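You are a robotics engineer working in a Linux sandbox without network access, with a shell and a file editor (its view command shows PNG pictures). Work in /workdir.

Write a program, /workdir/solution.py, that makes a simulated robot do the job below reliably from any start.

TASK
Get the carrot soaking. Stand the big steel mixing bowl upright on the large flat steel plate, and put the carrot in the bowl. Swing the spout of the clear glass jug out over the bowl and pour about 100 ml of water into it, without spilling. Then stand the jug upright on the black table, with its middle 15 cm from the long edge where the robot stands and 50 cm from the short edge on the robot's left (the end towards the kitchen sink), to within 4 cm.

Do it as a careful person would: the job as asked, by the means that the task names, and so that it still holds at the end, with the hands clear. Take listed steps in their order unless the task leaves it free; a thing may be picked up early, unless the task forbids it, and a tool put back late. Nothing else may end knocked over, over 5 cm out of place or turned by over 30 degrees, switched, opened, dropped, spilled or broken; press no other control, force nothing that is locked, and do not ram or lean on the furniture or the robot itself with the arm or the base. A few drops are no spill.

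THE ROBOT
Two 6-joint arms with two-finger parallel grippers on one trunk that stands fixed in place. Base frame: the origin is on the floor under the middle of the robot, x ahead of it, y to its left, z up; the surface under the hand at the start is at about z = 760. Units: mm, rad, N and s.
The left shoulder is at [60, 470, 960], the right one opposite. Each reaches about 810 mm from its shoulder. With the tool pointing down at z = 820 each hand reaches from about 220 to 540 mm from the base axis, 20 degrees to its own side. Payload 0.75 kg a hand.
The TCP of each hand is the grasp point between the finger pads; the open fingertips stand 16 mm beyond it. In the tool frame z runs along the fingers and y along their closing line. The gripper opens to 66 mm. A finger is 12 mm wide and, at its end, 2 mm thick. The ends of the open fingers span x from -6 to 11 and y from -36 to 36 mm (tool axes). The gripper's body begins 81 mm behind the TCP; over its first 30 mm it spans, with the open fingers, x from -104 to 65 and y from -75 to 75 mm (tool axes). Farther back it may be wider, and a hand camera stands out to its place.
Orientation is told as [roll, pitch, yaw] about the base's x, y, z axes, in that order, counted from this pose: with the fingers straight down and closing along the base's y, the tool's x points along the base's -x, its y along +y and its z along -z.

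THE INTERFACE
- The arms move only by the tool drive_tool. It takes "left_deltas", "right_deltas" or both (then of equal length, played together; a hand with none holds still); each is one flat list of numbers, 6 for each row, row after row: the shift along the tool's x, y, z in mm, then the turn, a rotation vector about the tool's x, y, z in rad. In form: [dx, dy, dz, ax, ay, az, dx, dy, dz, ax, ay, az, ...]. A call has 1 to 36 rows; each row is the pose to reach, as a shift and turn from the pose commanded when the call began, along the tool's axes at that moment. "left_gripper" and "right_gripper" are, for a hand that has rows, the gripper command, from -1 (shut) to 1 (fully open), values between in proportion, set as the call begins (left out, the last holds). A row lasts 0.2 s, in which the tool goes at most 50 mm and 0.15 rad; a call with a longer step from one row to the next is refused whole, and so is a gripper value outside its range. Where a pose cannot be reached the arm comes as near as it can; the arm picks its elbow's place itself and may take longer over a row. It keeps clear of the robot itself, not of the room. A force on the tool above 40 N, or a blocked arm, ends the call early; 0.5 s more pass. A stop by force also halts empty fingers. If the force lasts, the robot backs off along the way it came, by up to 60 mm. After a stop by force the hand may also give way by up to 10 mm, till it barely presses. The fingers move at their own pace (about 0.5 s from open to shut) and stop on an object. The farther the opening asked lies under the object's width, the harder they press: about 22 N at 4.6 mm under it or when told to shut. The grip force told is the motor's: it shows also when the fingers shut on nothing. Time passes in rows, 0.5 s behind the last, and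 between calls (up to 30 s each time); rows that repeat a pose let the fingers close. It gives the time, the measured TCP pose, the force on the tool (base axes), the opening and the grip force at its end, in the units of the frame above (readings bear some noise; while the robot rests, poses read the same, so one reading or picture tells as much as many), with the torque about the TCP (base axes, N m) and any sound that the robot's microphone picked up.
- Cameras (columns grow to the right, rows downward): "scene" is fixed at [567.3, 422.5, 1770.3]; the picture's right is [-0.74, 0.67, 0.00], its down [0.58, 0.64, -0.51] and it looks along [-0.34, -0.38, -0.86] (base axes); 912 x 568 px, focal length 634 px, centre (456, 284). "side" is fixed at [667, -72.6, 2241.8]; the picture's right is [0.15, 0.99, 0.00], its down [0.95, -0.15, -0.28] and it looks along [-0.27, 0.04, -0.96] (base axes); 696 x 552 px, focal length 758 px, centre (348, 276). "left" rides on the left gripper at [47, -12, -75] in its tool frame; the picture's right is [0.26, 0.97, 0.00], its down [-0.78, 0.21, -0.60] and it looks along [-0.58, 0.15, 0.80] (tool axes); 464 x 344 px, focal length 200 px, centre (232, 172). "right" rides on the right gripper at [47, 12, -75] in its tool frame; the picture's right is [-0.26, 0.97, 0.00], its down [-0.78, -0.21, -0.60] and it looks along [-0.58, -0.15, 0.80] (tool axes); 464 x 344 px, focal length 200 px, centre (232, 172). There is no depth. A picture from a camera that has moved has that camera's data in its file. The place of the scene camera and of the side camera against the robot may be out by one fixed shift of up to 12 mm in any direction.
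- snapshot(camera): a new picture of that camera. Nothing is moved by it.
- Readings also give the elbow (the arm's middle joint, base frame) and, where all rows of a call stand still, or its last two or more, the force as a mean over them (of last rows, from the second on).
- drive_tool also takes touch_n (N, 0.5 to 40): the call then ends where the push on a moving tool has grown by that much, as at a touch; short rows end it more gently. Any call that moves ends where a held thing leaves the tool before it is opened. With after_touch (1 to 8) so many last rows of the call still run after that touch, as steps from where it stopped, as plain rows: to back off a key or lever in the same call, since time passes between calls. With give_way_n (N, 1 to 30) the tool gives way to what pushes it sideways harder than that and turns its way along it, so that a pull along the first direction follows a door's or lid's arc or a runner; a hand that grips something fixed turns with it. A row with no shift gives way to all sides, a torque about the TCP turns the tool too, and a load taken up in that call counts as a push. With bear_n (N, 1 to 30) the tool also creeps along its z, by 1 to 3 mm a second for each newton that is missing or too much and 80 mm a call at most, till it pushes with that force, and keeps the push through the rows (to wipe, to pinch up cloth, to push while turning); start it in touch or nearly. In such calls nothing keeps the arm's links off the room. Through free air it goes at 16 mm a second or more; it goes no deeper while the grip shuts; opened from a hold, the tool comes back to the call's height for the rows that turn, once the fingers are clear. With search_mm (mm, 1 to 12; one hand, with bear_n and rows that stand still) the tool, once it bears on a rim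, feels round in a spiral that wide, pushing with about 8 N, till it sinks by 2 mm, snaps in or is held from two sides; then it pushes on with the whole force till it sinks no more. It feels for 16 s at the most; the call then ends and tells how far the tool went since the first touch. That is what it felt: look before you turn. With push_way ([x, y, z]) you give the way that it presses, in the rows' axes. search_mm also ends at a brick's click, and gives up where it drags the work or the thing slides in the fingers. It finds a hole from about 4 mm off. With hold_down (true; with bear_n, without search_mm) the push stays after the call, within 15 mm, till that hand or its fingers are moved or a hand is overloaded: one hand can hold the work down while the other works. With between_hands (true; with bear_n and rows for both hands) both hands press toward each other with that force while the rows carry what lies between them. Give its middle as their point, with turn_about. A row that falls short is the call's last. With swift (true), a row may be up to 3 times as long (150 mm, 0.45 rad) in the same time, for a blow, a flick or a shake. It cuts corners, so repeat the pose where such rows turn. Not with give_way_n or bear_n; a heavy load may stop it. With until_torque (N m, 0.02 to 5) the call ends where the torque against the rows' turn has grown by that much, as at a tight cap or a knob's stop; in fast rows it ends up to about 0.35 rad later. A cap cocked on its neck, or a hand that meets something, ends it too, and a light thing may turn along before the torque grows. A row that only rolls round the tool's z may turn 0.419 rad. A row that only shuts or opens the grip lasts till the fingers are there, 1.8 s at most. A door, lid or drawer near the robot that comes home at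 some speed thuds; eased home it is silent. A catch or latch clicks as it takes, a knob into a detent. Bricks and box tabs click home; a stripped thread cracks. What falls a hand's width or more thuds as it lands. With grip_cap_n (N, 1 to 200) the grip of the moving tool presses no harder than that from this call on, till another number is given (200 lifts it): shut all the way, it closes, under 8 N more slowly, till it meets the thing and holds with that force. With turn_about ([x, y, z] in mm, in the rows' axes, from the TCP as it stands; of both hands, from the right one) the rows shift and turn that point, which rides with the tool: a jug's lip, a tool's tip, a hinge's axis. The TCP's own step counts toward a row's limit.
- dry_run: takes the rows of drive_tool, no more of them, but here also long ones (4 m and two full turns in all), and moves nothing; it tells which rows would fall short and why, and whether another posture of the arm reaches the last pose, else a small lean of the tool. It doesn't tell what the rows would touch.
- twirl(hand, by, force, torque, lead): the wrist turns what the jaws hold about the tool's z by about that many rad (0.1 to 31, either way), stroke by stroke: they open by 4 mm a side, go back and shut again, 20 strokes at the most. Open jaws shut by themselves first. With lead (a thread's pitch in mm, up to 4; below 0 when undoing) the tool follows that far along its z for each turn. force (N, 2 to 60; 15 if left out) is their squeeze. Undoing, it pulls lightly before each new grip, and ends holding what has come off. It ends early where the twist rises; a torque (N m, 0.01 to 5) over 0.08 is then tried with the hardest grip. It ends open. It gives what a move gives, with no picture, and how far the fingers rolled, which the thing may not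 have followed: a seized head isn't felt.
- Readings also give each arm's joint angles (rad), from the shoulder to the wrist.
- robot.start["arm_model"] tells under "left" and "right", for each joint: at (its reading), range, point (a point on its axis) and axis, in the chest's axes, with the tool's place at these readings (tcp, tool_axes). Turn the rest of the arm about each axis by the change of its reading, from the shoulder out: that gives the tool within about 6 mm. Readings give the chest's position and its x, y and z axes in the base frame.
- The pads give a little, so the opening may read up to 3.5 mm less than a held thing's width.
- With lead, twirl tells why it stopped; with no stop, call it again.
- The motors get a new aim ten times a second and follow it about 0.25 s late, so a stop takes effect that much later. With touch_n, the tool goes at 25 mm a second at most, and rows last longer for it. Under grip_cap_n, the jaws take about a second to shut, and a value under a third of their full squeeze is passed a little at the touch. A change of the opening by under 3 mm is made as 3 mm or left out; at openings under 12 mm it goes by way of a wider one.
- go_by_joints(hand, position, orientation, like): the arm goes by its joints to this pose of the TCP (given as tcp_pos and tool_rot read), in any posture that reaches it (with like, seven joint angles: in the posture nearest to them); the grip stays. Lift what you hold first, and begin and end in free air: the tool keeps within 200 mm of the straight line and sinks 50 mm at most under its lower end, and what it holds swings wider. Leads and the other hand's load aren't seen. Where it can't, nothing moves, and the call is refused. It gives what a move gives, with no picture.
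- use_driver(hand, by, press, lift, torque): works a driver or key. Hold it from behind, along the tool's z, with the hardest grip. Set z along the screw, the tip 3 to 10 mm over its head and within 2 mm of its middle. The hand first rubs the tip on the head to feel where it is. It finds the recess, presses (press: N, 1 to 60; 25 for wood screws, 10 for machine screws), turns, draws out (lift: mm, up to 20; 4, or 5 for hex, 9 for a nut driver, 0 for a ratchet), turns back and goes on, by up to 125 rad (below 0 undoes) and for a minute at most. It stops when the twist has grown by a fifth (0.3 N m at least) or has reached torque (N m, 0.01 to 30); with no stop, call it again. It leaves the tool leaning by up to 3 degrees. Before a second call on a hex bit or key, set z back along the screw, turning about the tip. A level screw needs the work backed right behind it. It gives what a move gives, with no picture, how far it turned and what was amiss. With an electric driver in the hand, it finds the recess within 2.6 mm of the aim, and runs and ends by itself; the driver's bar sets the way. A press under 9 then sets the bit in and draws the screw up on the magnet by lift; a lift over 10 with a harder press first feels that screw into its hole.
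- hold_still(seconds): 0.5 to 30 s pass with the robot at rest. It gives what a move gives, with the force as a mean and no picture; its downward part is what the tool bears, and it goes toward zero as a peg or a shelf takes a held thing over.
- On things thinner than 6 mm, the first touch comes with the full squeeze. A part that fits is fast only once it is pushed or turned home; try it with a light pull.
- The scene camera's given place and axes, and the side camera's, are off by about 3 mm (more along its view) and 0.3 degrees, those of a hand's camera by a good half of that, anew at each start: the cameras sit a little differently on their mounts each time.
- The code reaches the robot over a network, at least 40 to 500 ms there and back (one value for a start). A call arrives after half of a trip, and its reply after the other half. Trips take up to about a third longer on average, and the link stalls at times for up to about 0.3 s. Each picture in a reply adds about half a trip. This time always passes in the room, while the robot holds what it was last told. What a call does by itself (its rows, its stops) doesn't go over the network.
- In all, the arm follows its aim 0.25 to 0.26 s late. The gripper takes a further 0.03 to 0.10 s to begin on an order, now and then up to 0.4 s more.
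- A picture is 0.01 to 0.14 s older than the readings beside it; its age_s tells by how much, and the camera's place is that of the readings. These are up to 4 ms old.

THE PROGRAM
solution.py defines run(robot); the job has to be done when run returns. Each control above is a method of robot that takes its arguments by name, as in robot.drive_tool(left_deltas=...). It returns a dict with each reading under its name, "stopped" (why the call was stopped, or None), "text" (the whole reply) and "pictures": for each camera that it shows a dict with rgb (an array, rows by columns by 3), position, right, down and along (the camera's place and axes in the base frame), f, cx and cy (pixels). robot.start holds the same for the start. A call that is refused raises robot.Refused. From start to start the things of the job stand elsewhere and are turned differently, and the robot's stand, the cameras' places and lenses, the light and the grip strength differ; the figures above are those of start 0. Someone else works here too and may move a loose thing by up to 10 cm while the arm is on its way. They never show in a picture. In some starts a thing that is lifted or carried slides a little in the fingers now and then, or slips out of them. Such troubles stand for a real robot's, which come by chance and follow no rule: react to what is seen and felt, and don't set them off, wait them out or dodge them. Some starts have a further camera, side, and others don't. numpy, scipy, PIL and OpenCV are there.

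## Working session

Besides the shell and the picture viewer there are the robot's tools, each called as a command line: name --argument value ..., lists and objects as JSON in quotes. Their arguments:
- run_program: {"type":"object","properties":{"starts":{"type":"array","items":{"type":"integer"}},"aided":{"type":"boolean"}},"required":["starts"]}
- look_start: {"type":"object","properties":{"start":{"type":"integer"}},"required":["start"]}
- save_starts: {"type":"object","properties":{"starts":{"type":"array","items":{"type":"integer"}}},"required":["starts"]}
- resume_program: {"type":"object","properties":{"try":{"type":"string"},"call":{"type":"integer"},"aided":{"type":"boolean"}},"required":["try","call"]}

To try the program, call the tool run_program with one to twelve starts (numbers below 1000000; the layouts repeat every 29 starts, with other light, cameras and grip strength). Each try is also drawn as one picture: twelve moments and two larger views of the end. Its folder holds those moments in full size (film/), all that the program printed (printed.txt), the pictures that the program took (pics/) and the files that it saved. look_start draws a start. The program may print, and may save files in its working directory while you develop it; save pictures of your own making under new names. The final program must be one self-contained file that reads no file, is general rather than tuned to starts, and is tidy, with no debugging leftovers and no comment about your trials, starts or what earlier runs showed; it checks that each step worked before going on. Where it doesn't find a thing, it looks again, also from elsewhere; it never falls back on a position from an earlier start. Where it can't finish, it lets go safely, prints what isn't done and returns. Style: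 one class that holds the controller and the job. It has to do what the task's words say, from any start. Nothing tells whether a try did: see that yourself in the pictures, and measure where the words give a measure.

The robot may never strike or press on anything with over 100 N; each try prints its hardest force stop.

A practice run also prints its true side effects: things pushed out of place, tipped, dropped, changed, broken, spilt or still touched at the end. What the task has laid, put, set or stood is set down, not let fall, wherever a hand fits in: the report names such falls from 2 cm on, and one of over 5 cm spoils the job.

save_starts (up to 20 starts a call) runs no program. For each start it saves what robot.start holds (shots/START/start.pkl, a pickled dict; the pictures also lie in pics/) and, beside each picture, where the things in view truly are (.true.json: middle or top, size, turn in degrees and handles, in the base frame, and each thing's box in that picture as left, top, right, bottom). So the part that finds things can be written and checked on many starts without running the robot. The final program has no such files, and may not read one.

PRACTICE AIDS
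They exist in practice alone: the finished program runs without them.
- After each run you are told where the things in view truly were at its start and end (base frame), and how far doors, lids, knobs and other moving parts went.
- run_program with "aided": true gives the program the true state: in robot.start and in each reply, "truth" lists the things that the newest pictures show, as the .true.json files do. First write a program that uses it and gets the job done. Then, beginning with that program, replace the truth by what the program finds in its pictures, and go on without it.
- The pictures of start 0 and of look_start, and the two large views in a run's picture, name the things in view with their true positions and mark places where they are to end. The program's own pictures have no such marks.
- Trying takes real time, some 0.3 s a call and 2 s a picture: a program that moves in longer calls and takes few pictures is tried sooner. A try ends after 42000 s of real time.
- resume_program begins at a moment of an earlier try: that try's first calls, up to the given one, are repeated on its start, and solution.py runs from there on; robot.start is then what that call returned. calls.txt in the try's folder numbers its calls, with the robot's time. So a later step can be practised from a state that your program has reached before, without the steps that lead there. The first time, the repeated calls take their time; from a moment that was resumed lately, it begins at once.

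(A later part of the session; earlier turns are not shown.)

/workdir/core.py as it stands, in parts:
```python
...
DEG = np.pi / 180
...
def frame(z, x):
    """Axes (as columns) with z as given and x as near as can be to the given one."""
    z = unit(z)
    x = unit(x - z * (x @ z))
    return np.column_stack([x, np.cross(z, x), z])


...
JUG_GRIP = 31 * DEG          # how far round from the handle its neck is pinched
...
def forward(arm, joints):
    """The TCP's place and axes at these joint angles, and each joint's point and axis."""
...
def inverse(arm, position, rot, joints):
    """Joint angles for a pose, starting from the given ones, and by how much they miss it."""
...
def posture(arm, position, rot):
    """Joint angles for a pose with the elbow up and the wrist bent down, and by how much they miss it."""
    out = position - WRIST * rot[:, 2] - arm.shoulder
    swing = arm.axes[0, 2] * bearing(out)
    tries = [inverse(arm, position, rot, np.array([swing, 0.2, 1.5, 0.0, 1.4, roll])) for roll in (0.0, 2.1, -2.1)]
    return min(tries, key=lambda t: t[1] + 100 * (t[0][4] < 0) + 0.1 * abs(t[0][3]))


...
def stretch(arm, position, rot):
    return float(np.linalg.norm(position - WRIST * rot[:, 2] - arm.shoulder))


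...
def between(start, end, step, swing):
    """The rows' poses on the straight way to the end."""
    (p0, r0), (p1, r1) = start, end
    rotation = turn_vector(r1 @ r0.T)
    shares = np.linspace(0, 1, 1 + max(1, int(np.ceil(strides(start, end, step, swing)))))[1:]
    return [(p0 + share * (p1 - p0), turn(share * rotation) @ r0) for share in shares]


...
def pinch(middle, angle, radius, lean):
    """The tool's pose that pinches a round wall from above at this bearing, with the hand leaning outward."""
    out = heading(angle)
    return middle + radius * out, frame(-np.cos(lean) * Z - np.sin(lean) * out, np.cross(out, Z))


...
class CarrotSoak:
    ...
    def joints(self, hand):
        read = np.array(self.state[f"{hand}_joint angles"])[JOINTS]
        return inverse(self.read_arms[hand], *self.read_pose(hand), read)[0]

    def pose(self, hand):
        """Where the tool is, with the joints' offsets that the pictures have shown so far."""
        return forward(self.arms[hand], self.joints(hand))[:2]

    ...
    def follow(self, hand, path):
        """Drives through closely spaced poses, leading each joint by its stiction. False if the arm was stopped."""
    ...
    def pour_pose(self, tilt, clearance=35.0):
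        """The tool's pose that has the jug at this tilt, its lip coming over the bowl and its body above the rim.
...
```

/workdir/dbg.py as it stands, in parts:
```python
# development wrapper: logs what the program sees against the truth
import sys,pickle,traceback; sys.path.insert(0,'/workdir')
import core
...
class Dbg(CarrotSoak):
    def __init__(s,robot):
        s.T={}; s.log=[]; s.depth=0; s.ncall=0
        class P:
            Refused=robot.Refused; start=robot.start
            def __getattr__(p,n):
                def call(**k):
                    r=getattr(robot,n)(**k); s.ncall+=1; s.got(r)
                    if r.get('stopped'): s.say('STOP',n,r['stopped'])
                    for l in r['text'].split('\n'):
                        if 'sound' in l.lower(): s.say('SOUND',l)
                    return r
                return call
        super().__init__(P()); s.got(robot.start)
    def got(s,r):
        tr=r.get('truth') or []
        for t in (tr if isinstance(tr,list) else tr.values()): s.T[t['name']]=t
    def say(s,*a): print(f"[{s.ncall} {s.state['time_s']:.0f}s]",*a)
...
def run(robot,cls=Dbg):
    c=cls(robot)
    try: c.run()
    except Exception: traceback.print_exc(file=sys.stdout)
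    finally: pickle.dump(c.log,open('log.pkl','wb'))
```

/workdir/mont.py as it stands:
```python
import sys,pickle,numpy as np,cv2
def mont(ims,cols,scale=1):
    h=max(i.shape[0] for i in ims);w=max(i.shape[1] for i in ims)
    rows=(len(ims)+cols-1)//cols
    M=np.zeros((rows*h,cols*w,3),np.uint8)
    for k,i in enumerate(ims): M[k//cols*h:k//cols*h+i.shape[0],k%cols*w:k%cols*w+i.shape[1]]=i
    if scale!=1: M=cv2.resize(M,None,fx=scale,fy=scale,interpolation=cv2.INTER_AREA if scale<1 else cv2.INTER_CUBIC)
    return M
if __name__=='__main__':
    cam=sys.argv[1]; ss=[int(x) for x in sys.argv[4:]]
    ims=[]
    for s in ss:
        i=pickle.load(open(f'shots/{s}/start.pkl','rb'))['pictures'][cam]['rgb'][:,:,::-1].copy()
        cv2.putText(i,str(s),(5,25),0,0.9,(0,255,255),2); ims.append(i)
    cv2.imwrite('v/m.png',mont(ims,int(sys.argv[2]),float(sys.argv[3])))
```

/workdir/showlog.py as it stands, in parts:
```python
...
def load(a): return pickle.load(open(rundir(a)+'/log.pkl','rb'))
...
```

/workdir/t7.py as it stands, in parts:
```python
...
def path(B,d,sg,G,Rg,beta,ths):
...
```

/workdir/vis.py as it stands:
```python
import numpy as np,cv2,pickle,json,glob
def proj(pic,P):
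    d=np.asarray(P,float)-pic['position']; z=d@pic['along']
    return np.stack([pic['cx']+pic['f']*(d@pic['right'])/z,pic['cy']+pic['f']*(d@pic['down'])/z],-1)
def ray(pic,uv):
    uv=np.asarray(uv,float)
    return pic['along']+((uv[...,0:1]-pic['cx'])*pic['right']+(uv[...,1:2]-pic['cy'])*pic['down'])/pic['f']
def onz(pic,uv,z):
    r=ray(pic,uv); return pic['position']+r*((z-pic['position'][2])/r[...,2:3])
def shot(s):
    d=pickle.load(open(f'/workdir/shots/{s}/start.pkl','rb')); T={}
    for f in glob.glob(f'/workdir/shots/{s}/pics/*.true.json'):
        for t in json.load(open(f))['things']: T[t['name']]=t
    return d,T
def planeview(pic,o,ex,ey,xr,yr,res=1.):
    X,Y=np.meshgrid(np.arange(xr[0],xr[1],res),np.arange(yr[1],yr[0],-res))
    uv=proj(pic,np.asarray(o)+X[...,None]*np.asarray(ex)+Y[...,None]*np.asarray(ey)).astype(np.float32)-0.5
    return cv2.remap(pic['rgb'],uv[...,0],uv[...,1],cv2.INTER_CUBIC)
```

```bash
cd /workdir && sed -i "s/s.say('STOP',n,r\['stopped'\])/s.say('STOP',n,r['stopped'].split('(the read')[0])/" dbg.py; cut -c1-220 runs/018_start0/printed.txt | head -70
```

```text
[2 2s] locate plate [372.2  63.5 783.2] 0.92/0.88 plate [370, 70, 772] y90 t0 z760
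[4 9s] plate [355.4  64.  782. ] 0.97/0.96 plate [370, 70, 772] y90 t0 z760
[6 11s] locate bowl [ 364.5 -188.6  881.4] 0.81/0.81 bowl [360, -200, 822] y90 t0 z760
[12 22s] take bowl right err [ 0.5 -1.4 -2.1] w 14.3 F 21.8 [ 363.1 -200.2  883.5] 0 bowl [358, -198, 823] y91 t0 z760
[14 24s] held True [  2.7 124.1  24.1] [  0.2  19.6 -53.8] tilt 0.7 [ 361.9 -200.4  924.8] bowl [358, -200, 864] y91 t1 z799
[17 29s] plate [357.3  64.2 782. ] 0.94/0.37 plate [370, 70, 772] y90 t0 z760 bowl [339.   52.5 921.7] t2.9 bowl [352, 55, 862] y90 t3 z790
[26 44s] plate [358.3  66.7 782. ] 0.79/0.35 plate [371, 72, 772] y90 t0 z760 bowl [357.   66.2 886.8] t0.8 bowl [368, 72, 826] y91 t0 z764
[33 56s] take carrot right err [ 1.5  0.7 -2.2] w 27.5 F 22.1 [ 357.3 -404.2  780. ] 71 carrot [354, -435, 776] y72 t0 z760
[36 64s] sight_bowl left [356.5  65.5 886.5] 0.95/0.96 bowl [368, 72, 826] y91 t0 z764 carrot [260, -133, 946] y-117 t17 z907
[46 86s] sight_bowl left [356.4  64.7 886.1] 0.89/0.96 bowl [368, 72, 826] y91 t0 z764 carrot [383, 86, 810] y-117 t20 z765
[48 94s] survey None [370. 370. 760.] jug [386, 285, 873] y-180 t0 z760
[50 96s] survey None [370. 370. 760.] jug [386, 285, 873] y-180 t0 z760
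[52 98s] survey [379. 358. 760.] [370. 370. 760.] jug [386, 285, 873] y-180 t0 z760
[55 107s] sight_bowl right [363.2  78.4 881.8] 0.83/0.94 bowl [368, 72, 826] y91 t0 z764 carrot [383, 86, 810] y-117 t20 z765
[57 110s] locate jug [360.5 284.3 950.6] 0.89/1.00 jug [386, 285, 873] y-180 t0 z760
[64 122s] take jug left err [ 0.1 -0.4 -1.5] w 4.4 F 22.5 [358.7 285.6 953. ] -180 jug [385, 284, 873] y-176 t0 z759
[65 122s] held True [ 3.  45.9 -9.4] [  0.7   3.9 -57.2] tilt 0.5 [356.9 283.4 954. ] jug [385, 284, 873] y-176 t0 z759
[67 124s] held True [  4.2  45.2 -10.4] [  0.3   3.3 -57.2] tilt 2.5 [355.4 282.9 973. ] jug [380, 286, 891] y-174 t3 z772
[70 132s] sight_bowl right [364.2  76.8 883. ] 0.82/0.93 bowl [368, 72, 826] y91 t0 z764 carrot [383, 86, 810] y-117 t20 z765
[72 137s] held True [ 5.1 42.6 -9.3] [  0.1   2.7 -57.2] tilt 28.5 [ 361.5  150.9 1129.1] jug [374, 94, 1066] y125 t27 z915
[74 140s] held True [  5.9  42.4 -10.8] [  2.2  -1.1 -57.2] tilt 50.2 [ 378.1   21.  1073. ] jug [390, -58, 1037] y133 t49 z881
tilt 69.5 poured 0
tilt 71.0 poured 0
tilt 72.5 poured 0
tilt 74.0 poured 0
tilt 75.5 poured 0
tilt 77.0 poured 0
tilt 78.5 poured 0
tilt 80.0 poured 0
tilt 81.5 poured 0
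tilt 83.0 poured 0
tilt 84.5 poured 0
tilt 86.0 poured 0
tilt 87.5 poured 55
tilt 88.6 poured 74
tilt 89.3 poured 95
[126 215s] STOP drive_tool stopped in row 5 (left hand): the force on the tool passed its limit at 40 N (the readings are from after the stop); the commanded pose is now the measured one
[127 217s] STOP drive_tool stopped in row 12 (left hand): the force on the tool passed its limit at 40 N (the readings are from after the stop); the commanded pose is now the measured one
[128 220s] STOP drive_tool stopped in row 11 (left hand): the force on the tool passed its limit at 40 N (the readings are from after the stop); the commanded pose is now the measured one
Trying to pour the water: the left hand is held up: stopped in row 11 (left hand): the force on the tool passed its limit at 40 N (the readings are from after the stop); the commanded pose is now the measured one.
[131 231s] STOP drive_tool stopped in row 8 (left hand): the force on the tool passed its limit at 40 N (the readings are from after the stop); the commanded pose is now the measured one
[132 233s] STOP drive_tool stopped in row 10 (left hand): the force on the tool passed its limit at 40 N (the readings are from after the stop); the commanded pose is now the measured one
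[133 236s] STOP drive_tool stopped in row 14 (left hand): the force on the tool passed its limit at 40 N (the readings are from after the stop); the commanded pose is now the measured one
Trouble while letting go: the left hand is held up: stopped in row 14 (left hand): the force on the tool passed its limit at 40 N (the readings are from after the stop); the commanded pose is now the measured one.
[134 239s] STOP drive_tool stopped in row 4 (left hand): the force on the tool passed its limit at 40 N (the readings are from after the stop); the commanded pose is now the measured one
[135 241s] STOP drive_tool stopped in row 4 (left hand): the force on the tool passed its limit at 40 N (the readings are from after the stop); the commanded pose is now the measured one
Trying to pour the water: I don't see the bowl on the plate.
[144 275s] STOP drive_tool stopped in row 4 (left hand): the force on the tool passed its limit at 40 N (the readings are from after the stop); the commanded pose is now the measured one
[147 280s] STOP drive_tool stopped in row 4 (left hand): the force on the tool passed its limit at 40 N (the readings are from after the stop); the commanded pose is now the measured one
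Trouble while letting go: the left hand is held up: stopped in row 4 (left hand): the force on the tool passed its limit at 40 N (the readings are from after the stop); the commanded pose is now the measured one.
Trying to pour the water: I don't see the bowl on the plate.
Trying to pour the water: I don't see the bowl on the plate.
Trying to pour the water: I don't see the bowl on the plate.
Trying to pour the water: I don't see the bowl on the plate.
Not done: pour the water, stand the jug at its place.
```

View /workdir/runs/018_start0/film.png

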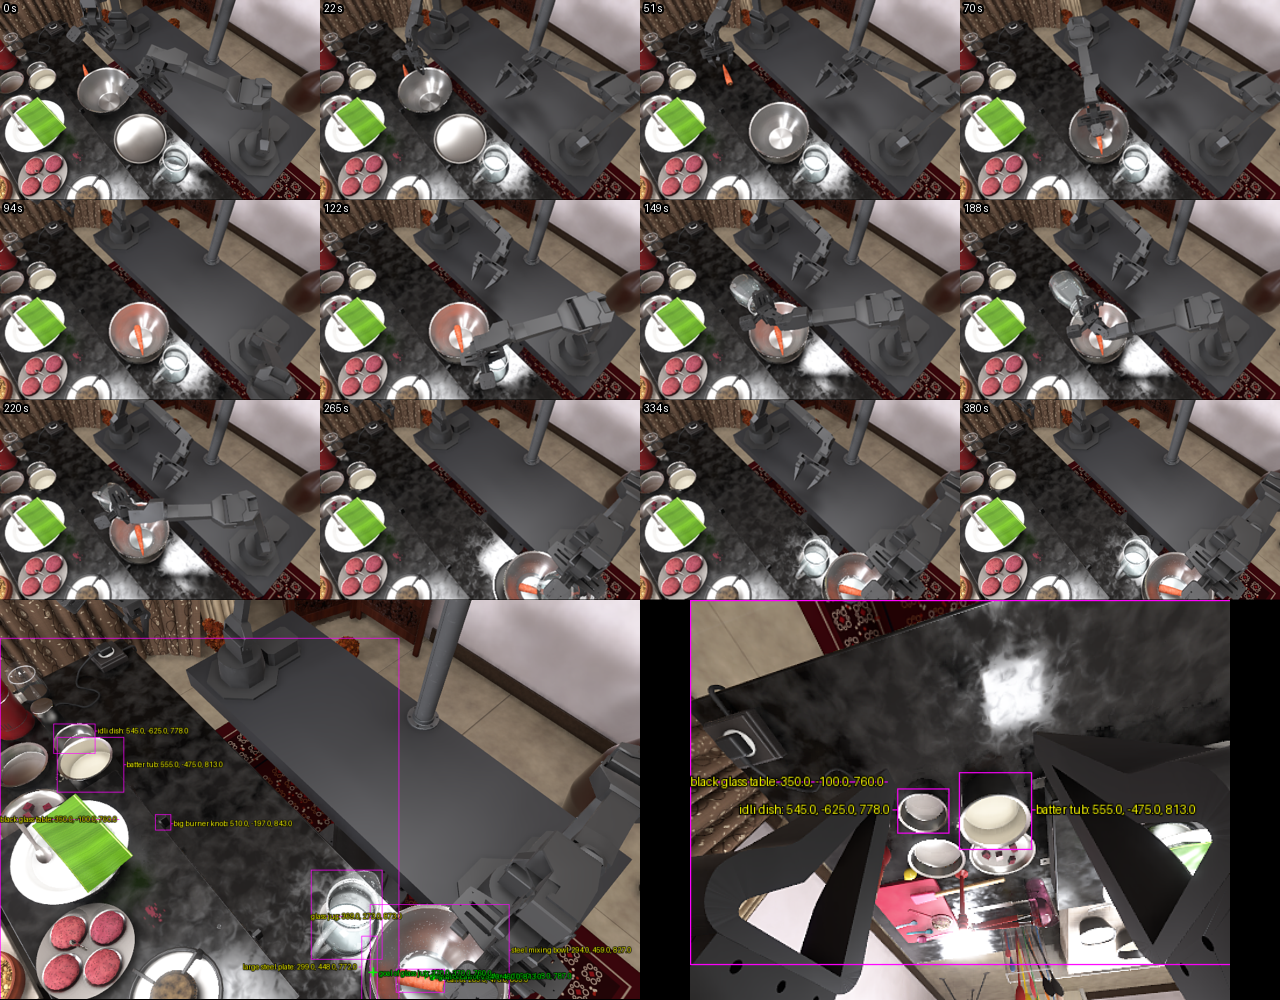

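```bash
cd /workdir && cat > a13.py <<'E'
from dv import *
d,T=shot(0)
class R: start=d; Refused=Exception
c=CarrotSoak(R)
c.held['left']=Record(position=np.array([5.9,42.4,-10.8]),side=1)
g=pinch(np.zeros(3)-10*Z,0-JUG_GRIP,44.5,4*DEG); rot=g[1].T@frame(Z,-X); c.held['left'].rot=frame(np.array([2.2,-1.1,-57.2]),rot[:,0])
c.bowl['left']=np.array([356,65,885.])
A=c.arms['left']; q=None
for t in range(0,101,10):
    p,r=c.pour_pose(t*DEG,45 if t<60 else 35); q=posture(A,p,r)[0] if q is None else inverse(A,p,r,q)[0]
    _,_,P,ax=forward(A,q); J=np.vstack([np.cross(ax,p-P).T/1000,ax.T]); Ji=np.linalg.inv(J.T)[:3]
    print(t,p,'W',p-200*r[:,2],'%.0f'%stretch(A,p,r),np.round(q/DEG),'N per Nm',np.linalg.norm(Ji,axis=0))
E
python a13.py; sed -n 118,137p runs/018_start0/calls.txt
```

```text
0 [ 342.   262.  1076.8] W [ 350.   265.  1276.6] 476 [35. -1. 88.  2. 94. 29.] N per Nm [2.8 3.4 5.3 0.1 3.4 2.8]
10 [ 348.2  206.2 1117.7] W [ 356.8  243.8 1313.9] 514 [37.  4. 75. 10. 96. 33.] N per Nm [2.7 3.6 6.2 0.2 3.7 2.7]
20 [ 354.5  151.5 1136.6] W [ 363.6  222.7 1323.3] 534 [39.  8. 68. 18. 93. 35.] N per Nm [2.6 3.9 7.  0.5 3.9 2.7]
30 [ 360.9   99.  1137.8] W [ 370.3  201.5 1309.3] 539 [41. 11. 66. 25. 84. 36.] N per Nm [2.4 4.  7.2 0.8 3.9 2.8]
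40 [ 367.2   49.6 1132.9] W [ 377.1  180.3 1284. ] 538 [42. 15. 66. 32. 74. 34.] N per Nm [2.3 4.  7.2 1.1 3.7 3. ]
50 [ 373.7    4.2 1121.9] W [ 383.9  159.1 1248. ] 533 [44. 18. 68. 42. 63. 28.] N per Nm [2.2 3.9 7.  1.7 3.3 3.5]
60 [ 380.2  -36.5 1071.1] W [ 390.7  138.  1168.3] 513 [45. 23. 76. 59. 50. 10.] N per Nm [2.1 3.6 6.2 2.7 2.6 4.4]
70 [ 381.6  -34.4 1047.5] W [ 392.3  154.3 1112.9] 483 [ 44.  24.  85.  81.  47. -13.] N per Nm [2.2 3.4 5.5 3.2 2.1 4.7]
80 [ 381.8  -20.4 1036.2] W [ 392.6  176.8 1067.8] 456 [ 41.  24.  93. 101.  52. -33.] N per Nm [2.3 3.3 5.  2.9 2.1 4.2]
90 [ 382.    -4.6 1026.8] W [ 392.9  195.1 1023.6] 436 [ 40.  27.  99. 114.  62. -48.] N per Nm [2.3 3.3 4.8 2.4 2.2 3.6]
100 [ 382.3   12.6 1032.9] W [393.1 208.7 995.1] 425 [ 38.  29. 102. 122.  73. -55.] N per Nm [2.4 3.3 4.6 2.1 2.3 3.1]
118 204.6 s hold_still
119 204.7 s snapshot
120 205.9 s drive_tool
121 208.6 s hold_still
122 208.7 s snapshot
123 211.1 s drive_tool
124 214.8 s hold_still
125 215.0 s snapshot
126 216.6 s drive_tool
127 219.6 s drive_tool
128 222.5 s drive_tool
129 229.3 s drive_tool
130 230.6 s drive_tool
131 232.8 s drive_tool
132 235.5 s drive_tool
133 239.1 s drive_tool
134 240.6 s drive_tool
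135 242.0 s drive_tool
136 249.6 s drive_tool
137 251.1 s drive_tool
```

```bash
cd /workdir && python - <<'E'
s=open('dbg.py').read()
s=s.replace("""                    r=getattr(robot,n)(**k); s.ncall+=1; s.got(r)
""","""                    s.mem[s.ncall]=copy.deepcopy({a:b for a,b in vars(s).items() if a not in ('robot','state','log','mem','calls','T')})
                    r=getattr(robot,n)(**k); s.ncall+=1; s.got(r); s.calls.append((s.ncall,n,k,{a:b for a,b in r.items() if a not in('pictures','truth')}))
""")
s=s.replace("s.say('STOP',n,r['stopped'].split('(the read')[0])","s.say('STOP',n,r['stopped'].split('(the read')[0],r['left_force'],r['right_force'])")
s=s.replace("s.T={}; s.log=[];","s.T={}; s.mem={}; s.calls=[]; s.log=[];").replace("import sys,pickle,","import sys,copy,glob,pickle,")
s=s.replace("    finally: pickle.dump(c.log,open('log.pkl','wb'))","""    finally: c.dump()
def resume(robot,run,start,call,cls=Dbg):
    M=pickle.load(open(glob.glob(f'/workdir/runs/{run:03d}_start{start}')[0]+'/mem.pkl','rb'))
    now=robot.start
    class R:
        Refused=robot.Refused; start={**now,'arm_model':M['arm_model']}
        def __getattr__(p,n): return getattr(robot,n)
    c=cls(R()); vars(c).update(M['mem'][call]); c.model=M['arm_model']; return c""")
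s=s.replace("    def got(s,r):","""    def dump(s):
        pickle.dump(s.log,open('log.pkl','wb')); pickle.dump(dict(mem=s.mem,calls=s.calls,arm_model=s.robot.start['arm_model']),open('mem.pkl','wb'))
    def got(s,r):""")
open('dbg.py','w').write(s)
E
cat > solution.py <<'E'
import sys; sys.path.insert(0,'/workdir')
from dbg import *
def run(robot):
    d=pickle.load(open('/workdir/shots/0/start.pkl','rb')); now=robot.start
    class R:
        Refused=robot.Refused; start={**now,'arm_model':d['arm_model']}
        def __getattr__(p,n): return getattr(robot,n)
    c=Dbg(R()); h='left'
    c.held['left']=Record(position=np.array([5.9,42.4,-10.8]),side=1,name='jug')
    g=pinch(np.zeros(3)-10*Z,0-JUG_GRIP,44.5,4*DEG); rot=g[1].T@frame(Z,-X); c.held['left'].rot=frame(np.array([2.2,-1.1,-57.2]),rot[:,0])
    c.bowl['left']=np.array([356,65,885.])
    for t in list(range(66,-1,-4))+list(range(10,70,8)):
        P=c.pour_pose(t*DEG,45); ok=c.follow(h,between(c.pose(h),P,8,0.03))
        print(t,ok,c.state['left_force'],c.state['left_wrist_torque'],c.pose(h)[0]-P[0],np.round(c.joints(h)/DEG))
    c.dump()
E
```

```text
(no output)
```

resume_program --try "runs/018_start0" --call 125 --aided true

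```text
start 0: the program ran to its end; ended at 260 s after 25 calls; force stops 3, the hardest at 40 N; side effects: jug tipped; thali was pushed out of place; jug is still touched; picture: runs/019_start0/film.png
truly, at the start (base frame, mm): steel mixing bowl middle [360.0, -200.0, 822.0], turned 90.0 degrees; large steel plate middle [370.0, 70.0, 772.0], turned 90.0 degrees; carrot middle [352.0, -434.0, 776.0], turned 73.0 degrees; glass jug middle [386.0, 285.0, 873.0], turned -180.0 degrees; black glass table top [350.0, -100.0, 760.0], turned 90.0 degrees; small burner knob middle [510.0, 163.0, 843.0], turned to 0.0 degrees (shut 0.0, open 160.0); big burner knob middle [510.0, -197.0, 843.0], turned to 0.0 degrees (shut 0.0, open 160.0); banana leaf middle [659.0, -197.0, 950.0], its own corners [[721.0, -299.0, 954.0], [702.0, -86.0, 955.0], [598.0, -95.0, 959.0], [616.0, -308.0, 958.0]], 100% lying open; white plate middle [685.0, -197.0, 944.0], turned 90.0 degrees
truly, at the end (base frame, mm): steel mixing bowl middle [365.0, 145.0, 826.0], turned 92.0 degrees; large steel plate middle [368.0, 145.0, 772.0], turned 91.0 degrees; carrot middle [379.0, 159.0, 809.0], turned -117.0 degrees; glass jug middle [384.0, -117.0, 995.0], turned 138.0 degrees; black glass table top [350.0, -100.0, 760.0], turned 90.0 degrees; big burner knob middle [510.0, -197.0, 843.0], turned to 0.0 degrees (shut 0.0, open 160.0); small burner knob middle [510.0, 163.0, 843.0], turned to 0.0 degrees (shut 0.0, open 160.0); banana leaf middle [659.0, -197.0, 950.0], its own corners [[721.0, -299.0, 954.0], [702.0, -86.0, 955.0], [598.0, -95.0, 959.0], [616.0, -308.0, 958.0]], 100% lying open; white plate middle [685.0, -197.0, 944.0], turned 90.0 degrees; beetroot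 idli middle [714.0, -26.0, 910.0]; beetroot idli middle [756.0, 34.0, 910.0]; idli stand middle [765.0, -17.0, 926.0], turned 90.0 degrees; beetroot idli middle [774.0, -68.0, 910.0]; steel spoon middle [734.0, -272.0, 953.0], turned 92.0 degrees
truly, parts that move: small burner knob turns from 0 (shut) to 160 (open) degrees: 0 at the start, 0 to 0 on the way, 0 at the end; big burner knob turns from 0 (shut) to 160 (open) degrees: 0 at the start, 0 to 0 on the way, 0 at the end
 stopped in row 7 (left hand): the arm was blocked; the commanded pose is now the measured one [4.6, -4.6, 2.8] [0.9, -0.7, -0.3]
58 False [4.6, -4.6, 2.8] [0.41, 0.12, -0.29] [  7.1  -7.  -48.2] [45. 26. 74. 57. 52. 13.]
54 True [19.1, -21.2, -21.8] [-0.12, -0.16, 0.32] [  7.7  -4.7 -58.4] [44. 25. 72. 47. 57. 22.]
[5 223s] STOP drive_tool stopped in row 3 (left hand): the force on the tool passed its limit at 40 N  [1.7, -1.8, 0.0] [-0.3, -0.5, -0.4]
50 False [1.7, -1.8, 0.0] [0.23, 0.18, -0.17] [  9.7 -19.9 -74.3] [44. 25. 71. 46. 58. 23.]
[6 224s] STOP drive_tool stopped in row 12 (left hand): the force on the tool passed its limit at 40 N  [-0.1, 0.5, -1.8] [1.2, -0.2, 0.0]
46 False [-0.1, 0.5, -1.8] [0.22, 0.15, -0.12] [  9.8 -14.1 -77.5] [44. 24. 69. 38. 65. 29.]
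42 True [12.0, -9.9, -8.9] [0.43, 0.19, -0.16] [  6.7   1.1 -25.3] [42. 17. 67. 34. 72. 33.]
38 True [4.5, -4.8, -16.4] [-0.11, -0.14, 0.21] [-0.1 -0.9  0. ] [42. 14. 66. 32. 76. 34.]
34 True [6.9, -7.2, -13.3] [-0.2, -0.18, 0.15] [-0.9 -0.   2.3] [42. 12. 66. 28. 80. 35.]
30 True [1.7, -1.7, -19.4] [-0.19, -0.21, 0.1] [-0.1  0.6  0.8] [41. 11. 66. 25. 84. 36.]
26 True [12.8, -12.7, -4.2] [-0.26, -0.23, 0.08] [ 1.   0.3 -0.5] [40. 10. 66. 22. 88. 36.]
22 True [18.4, -16.9, 2.5] [-0.31, -0.22, 0.16] [-1.2  0.4  0.9] [39.  8. 68. 20. 90. 35.]
18 True [19.4, -16.4, 2.1] [-0.37, -0.25, 0.07] [ 0.3 -0.8  0.9] [39.  7. 68. 17. 94. 35.]
14 True [19.2, -15.0, 2.5] [-0.38, -0.25, 0.08] [-0.8  0.2  2.7] [38.  5. 71. 13. 96. 34.]
10 True [17.8, -14.3, 0.7] [-0.47, -0.28, 0.11] [-0.1 -0.4  0.8] [37.  4. 75. 10. 96. 33.]
6 True [17.1, -13.1, 0.3] [-0.49, -0.34, 0.09] [-1.   0.8  0. ] [36.  2. 78.  7. 98. 31.]
2 True [15.8, -11.6, 2.5] [-0.02, 0.23, 0.0] [-0.4 -0.4  3.2] [36. -0. 86.  4. 94. 30.]
10 True [-15.0, 13.0, -22.0] [-0.3, -0.4, 0.03] [-2.7  0.9  2.9] [38.  3. 75. 10. 97. 33.]
18 True [-15.5, 12.9, -20.4] [0.27, 0.08, -0.09] [ 1.5 -0.8 -1.2] [39.  8. 68. 16. 94. 35.]
26 True [-16.0, 15.1, -19.9] [0.51, 0.1, -0.15] [-0.8  1.1 -1.4] [40. 10. 67. 21. 88. 36.]
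34 True [-17.0, 15.2, -20.0] [0.69, 0.11, -0.14] [ 1.9 -0.  -0.8] [41. 13. 65. 28. 81. 35.]
42 True [1.9, -1.5, 0.9] [0.76, 0.1, -0.16] [-1.1 -1.  -2.1] [43. 15. 67. 34. 72. 32.]
50 True [-4.8, 6.6, -6.1] [0.87, 0.07, -0.28] [-0.5  1.3 -3.1] [44. 18. 68. 41. 64. 28.]
58 True [3.4, -1.3, -0.3] [0.99, 0.03, -0.36] [ 0.6 -1.4  3.7] [45. 22. 73. 54. 52. 16.]
66 True [1.5, -1.7, -0.5] [0.96, -0.09, -0.26] [ 2.5 -0.9 -1.7] [44. 24. 80. 71. 47. -2.]
```

```bash
cd /workdir && head -5 runs/019_start0/printed.txt | cut -c1-250; ls runs/019_start0/film; python - <<'E'
import cv2,glob,numpy as np
from mont import mont
fs=sorted(glob.glob('/workdir/runs/019_start0/film/*.png'))[:6]
cv2.imwrite('/workdir/v/m.png',mont([cv2.imread(f)[150:500,200:650] for f in fs],3,1.4))
E
```

```text
[1 215s] STOP drive_tool stopped in row 5 (left hand): the force on the tool passed its limit at 40 N  [1.0, -1.5, -1.1] [-0.1, -1.1, -0.5]
66 False [1.0, -1.5, -1.1] [0.73, -0.04, -0.22] [  3.9   0.2 -41.6] [44. 26. 83. 76. 46. -8.]
62 True [1.4, -1.3, -18.9] [0.38, -0.12, 0.33] [  2.8  -0.5 -29. ] [45. 26. 76. 62. 49.  9.]
[3 218s] STOP drive_tool stopped in row 7 (left hand): the arm was blocked; the commanded pose is now the measured one [4.6, -4.6, 2.8] [0.9, -0.7, -0.3]
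58 False [4.6, -4.6, 2.8] [0.41, 0.12, -0.29] [  7.1  -7.  -48.2] [45. 26. 74. 57. 52. 13.]
00_0s.png
01_22s.png
02_44s.png
03_56s.png
04_79s.png
05_100s.png
06_122s.png
07_149s.png
08_177s.png
09_198s.png
10_232s.png
11_260s.png
```

View /workdir/v/m.png

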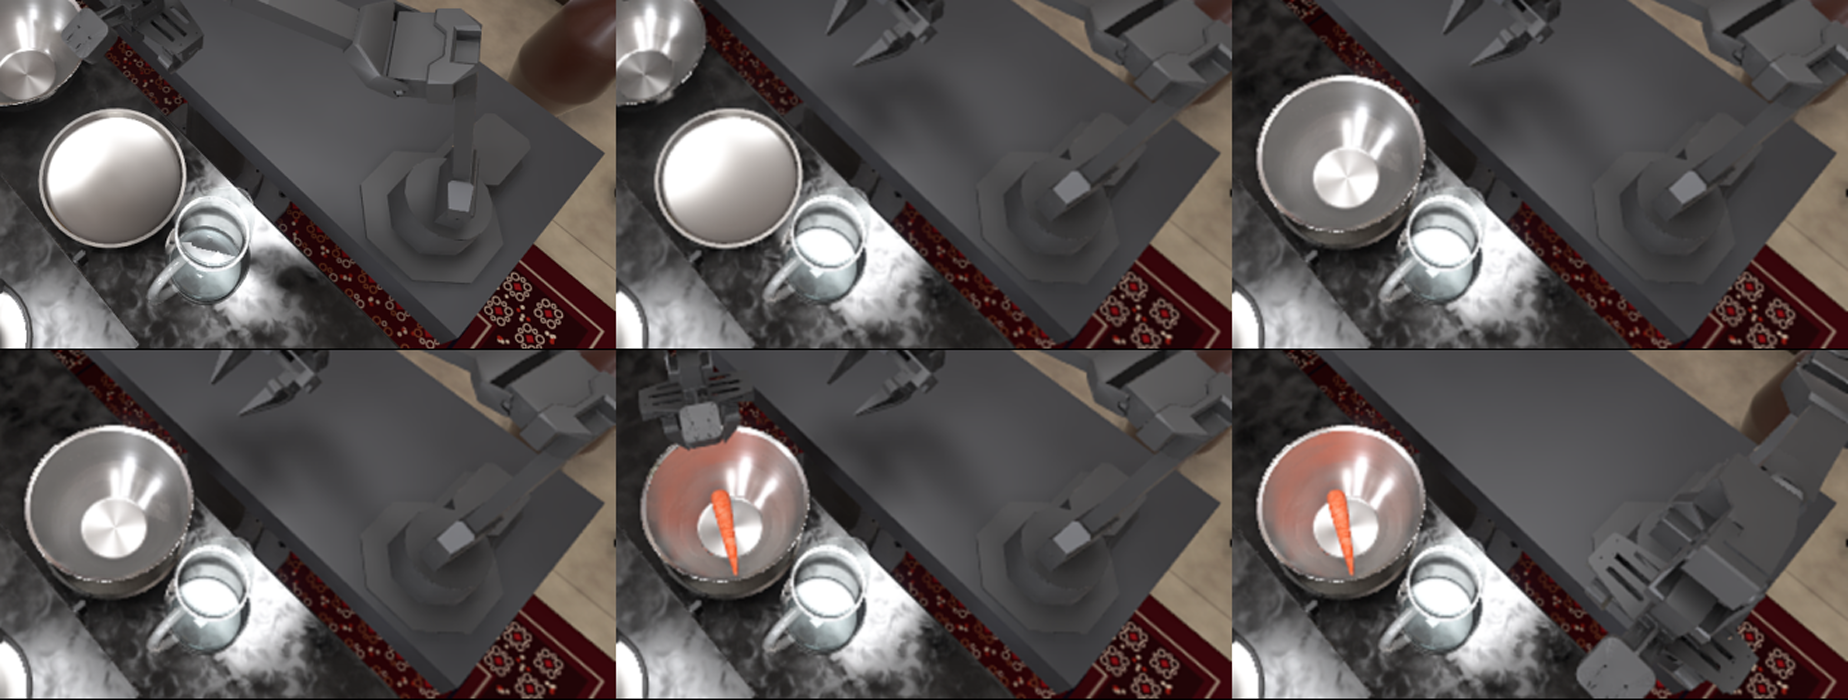

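```bash
cd /workdir; ls; ls src; wc -l src/*; cat src/1_head.py src/2_things.py
```

```text
__pycache__
a1.py
a10.py
a11.py
a12.py
a13.py
a2.py
a3.py
a4.py
a5.py
a6.py
a7.py
a8.py
a9.py
build.sh
core.py
dbg.py
dv.py
ed.py
fit.py
kin.py
lib.py
mont.py
pics
pour.py
prep.py
runs
sh.py
shots
showlog.py
solution.py
src
src_bak1
start0
t1.py
t10.py
t11.py
t12.py
t13.py
t14.py
t2.py
t3.py
t4.py
t5.py
t6.py
t7.py
t8.py
t9.py
tbl.py
v
vis.py
1_head.py
2_things.py
3_vision.py
4_arm.py
5_ctl.py
6_job.py
   67 src/1_head.py
   51 src/2_things.py
  260 src/3_vision.py
  102 src/4_arm.py
  253 src/5_ctl.py
  379 src/6_job.py
 1112 total
"""Get the carrot soaking: bowl on the plate, carrot in the bowl, 100 ml of water, jug to its place.

Lengths are in mm and angles in rad. The arms' readings are a few degrees off, so each thing is
measured with a hand camera right before the hand acts on it, and the result is looked at afterwards.
"""
from types import SimpleNamespace as Record

import cv2
import numpy as np
from scipy.interpolate import CubicSpline
from scipy.ndimage import gaussian_filter1d, map_coordinates
from scipy.spatial.transform import Rotation

# ---------------------------------------------------------------- geometry

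X, Y, Z = np.eye(3)
FLAT = np.array([1.0, 1.0, 0.0])
DOWN = np.diag([-1.0, 1.0, -1.0])
DEG = np.pi / 180


def unit(v):
    return np.asarray(v, float) / np.linalg.norm(v)


def heading(angle):
    return np.array([np.cos(angle), np.sin(angle), 0.0])


def bearing(v):
    return np.arctan2(v[1], v[0])


def apart(a, b):
    """Distance between two points as seen from above."""
    return float(np.hypot(a[0] - b[0], a[1] - b[1]))


def at_height(point, z):
    return np.array([point[0], point[1], z], float)


def turn(vector):
    return Rotation.from_rotvec(vector).as_matrix()


def turn_vector(matrix):
    return Rotation.from_matrix(matrix).as_rotvec()


def angle_between(a, b):
    return float(np.arccos(np.clip(unit(a) @ unit(b), -1, 1)))


def frame(z, x):
    """Axes (as columns) with z as given and x as near as can be to the given one."""
    z = unit(z)
    x = unit(x - z * (x @ z))
    return np.column_stack([x, np.cross(z, x), z])


def circle(radius, z=0.0, count=72):
    """Points of a level circle and the tangents there."""
    a = np.arange(count) * 2 * np.pi / count
    return np.c_[radius * np.cos(a), radius * np.sin(a), np.full(count, z)], np.c_[-np.sin(a), np.cos(a), 0 * a]


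# ---------------------------------------------------------------- the things

TABLE = 760.0
TABLE_AREA = (np.array([190.0, -720.0]), np.array([560.0, 640.0]))
GOAL_FROM_NEAR, GOAL_FROM_LEFT = 150.0, 500.0
WANTED_ML = 100.0


def outline(rings, height, tube=0.0, mouth=None):
    """The edges of a round thing: each ring's outer one, and its inner one too if the rings are tubes."""
    points, tangents = (np.vstack(part) for part in zip(*(circle(*ring) for ring in rings)))
    if tube:
        points, tangents = np.vstack([points, points]), np.vstack([tangents, -tangents])
    return Record(points=points, tangents=tangents, height=height, tube=tube, mouth=mouth)


# A thing's place is the middle of what shows best: a steel rim, or the two white rings on the jug's neck.
PLATE = outline([(124.6, 0.0, 72), (113.4, -14.5, 48)], TABLE + 22, mouth=116.0)
BOWL = outline([(130.2, 0.0, 120), (57.3, -118.0, 48)], TABLE + 121, mouth=117.0)
JUG = outline([(47.7, -5.4, 48), (47.7, 5.4, 48)], TABLE + 192, tube=2.2)
PLATE_THICKNESS = 4.0

# The bowl's inside as (height over its floor, radius).
BOWL_DEPTH = 118.0
BOWL_INSIDE = np.array([(0, 57.3), (10, 72), (25, 86), (50, 102), (80, 114), (118, 121)])
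POOL_RADII = np.arange(45.0, 90.0, 0.5)
POOL_ML = np.array([(54, 20), (58, 35), (62, 65), (66, 100), (70, 145), (76, 215), (90, 420)])

# The jug's wall as (height over the rings, radius), its handle as (distance from the axis, height).
JUG_WALL = np.array([(-192, 50), (-162, 58), (-122, 62), (-77, 56), (-52, 50), (-24, 45), (28, 50), (34, 60)])
JUG_HULL = np.vstack([circle(np.interp(z, *JUG_WALL.T), z, 24)[0] for z in np.linspace(-192, 34, 24)])
JUG_HANDLE = CubicSpline(np.arange(6), [(58, 6), (70, 7), (89, -2), (103, -20), (109, -42), (107, -67)])(
    np.linspace(0, 4, 24))
JUG_LIP = np.array([58.0, 0.0, 34.0])
JUG_MIDDLE = 16.0            # from its axis towards the handle
JUG_GRIP = 31 * DEG          # how far round from the handle its neck is pinched
JUG_CARRIED = TABLE + 352    # the rings' height when the foot clears the bowl
SWUNG_OUT = 62 * DEG         # the tilt from which on the lip is over the bowl

# The carrot as (distance from where it is gripped towards its thick end, radius).
CARROT_LENGTH = 167.0
CARROT_GRIP = 62.0
CARROT_BODY = np.array([(58, 16), (30, 16), (0, 14), (-50, 9), (-102, 3)])

# What the left hand's fingers cover in its camera's picture, open and shut; the right hand mirrors it.
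OPEN_FINGERS = [[(0, 124), (170, 107), (171, 136), (72, 305), (20, 344), (0, 344)],
                [(288, 136), (304, 137), (410, 203), (464, 220), (464, 344), (328, 344), (316, 300)]]
SHUT_FINGERS = [[(0, 344), (60, 240), (62, 180), (100, 148), (160, 146), (226, 120), (245, 122), (270, 158),
                 (330, 190), (400, 195), (428, 235), (424, 290), (464, 344)]]
```

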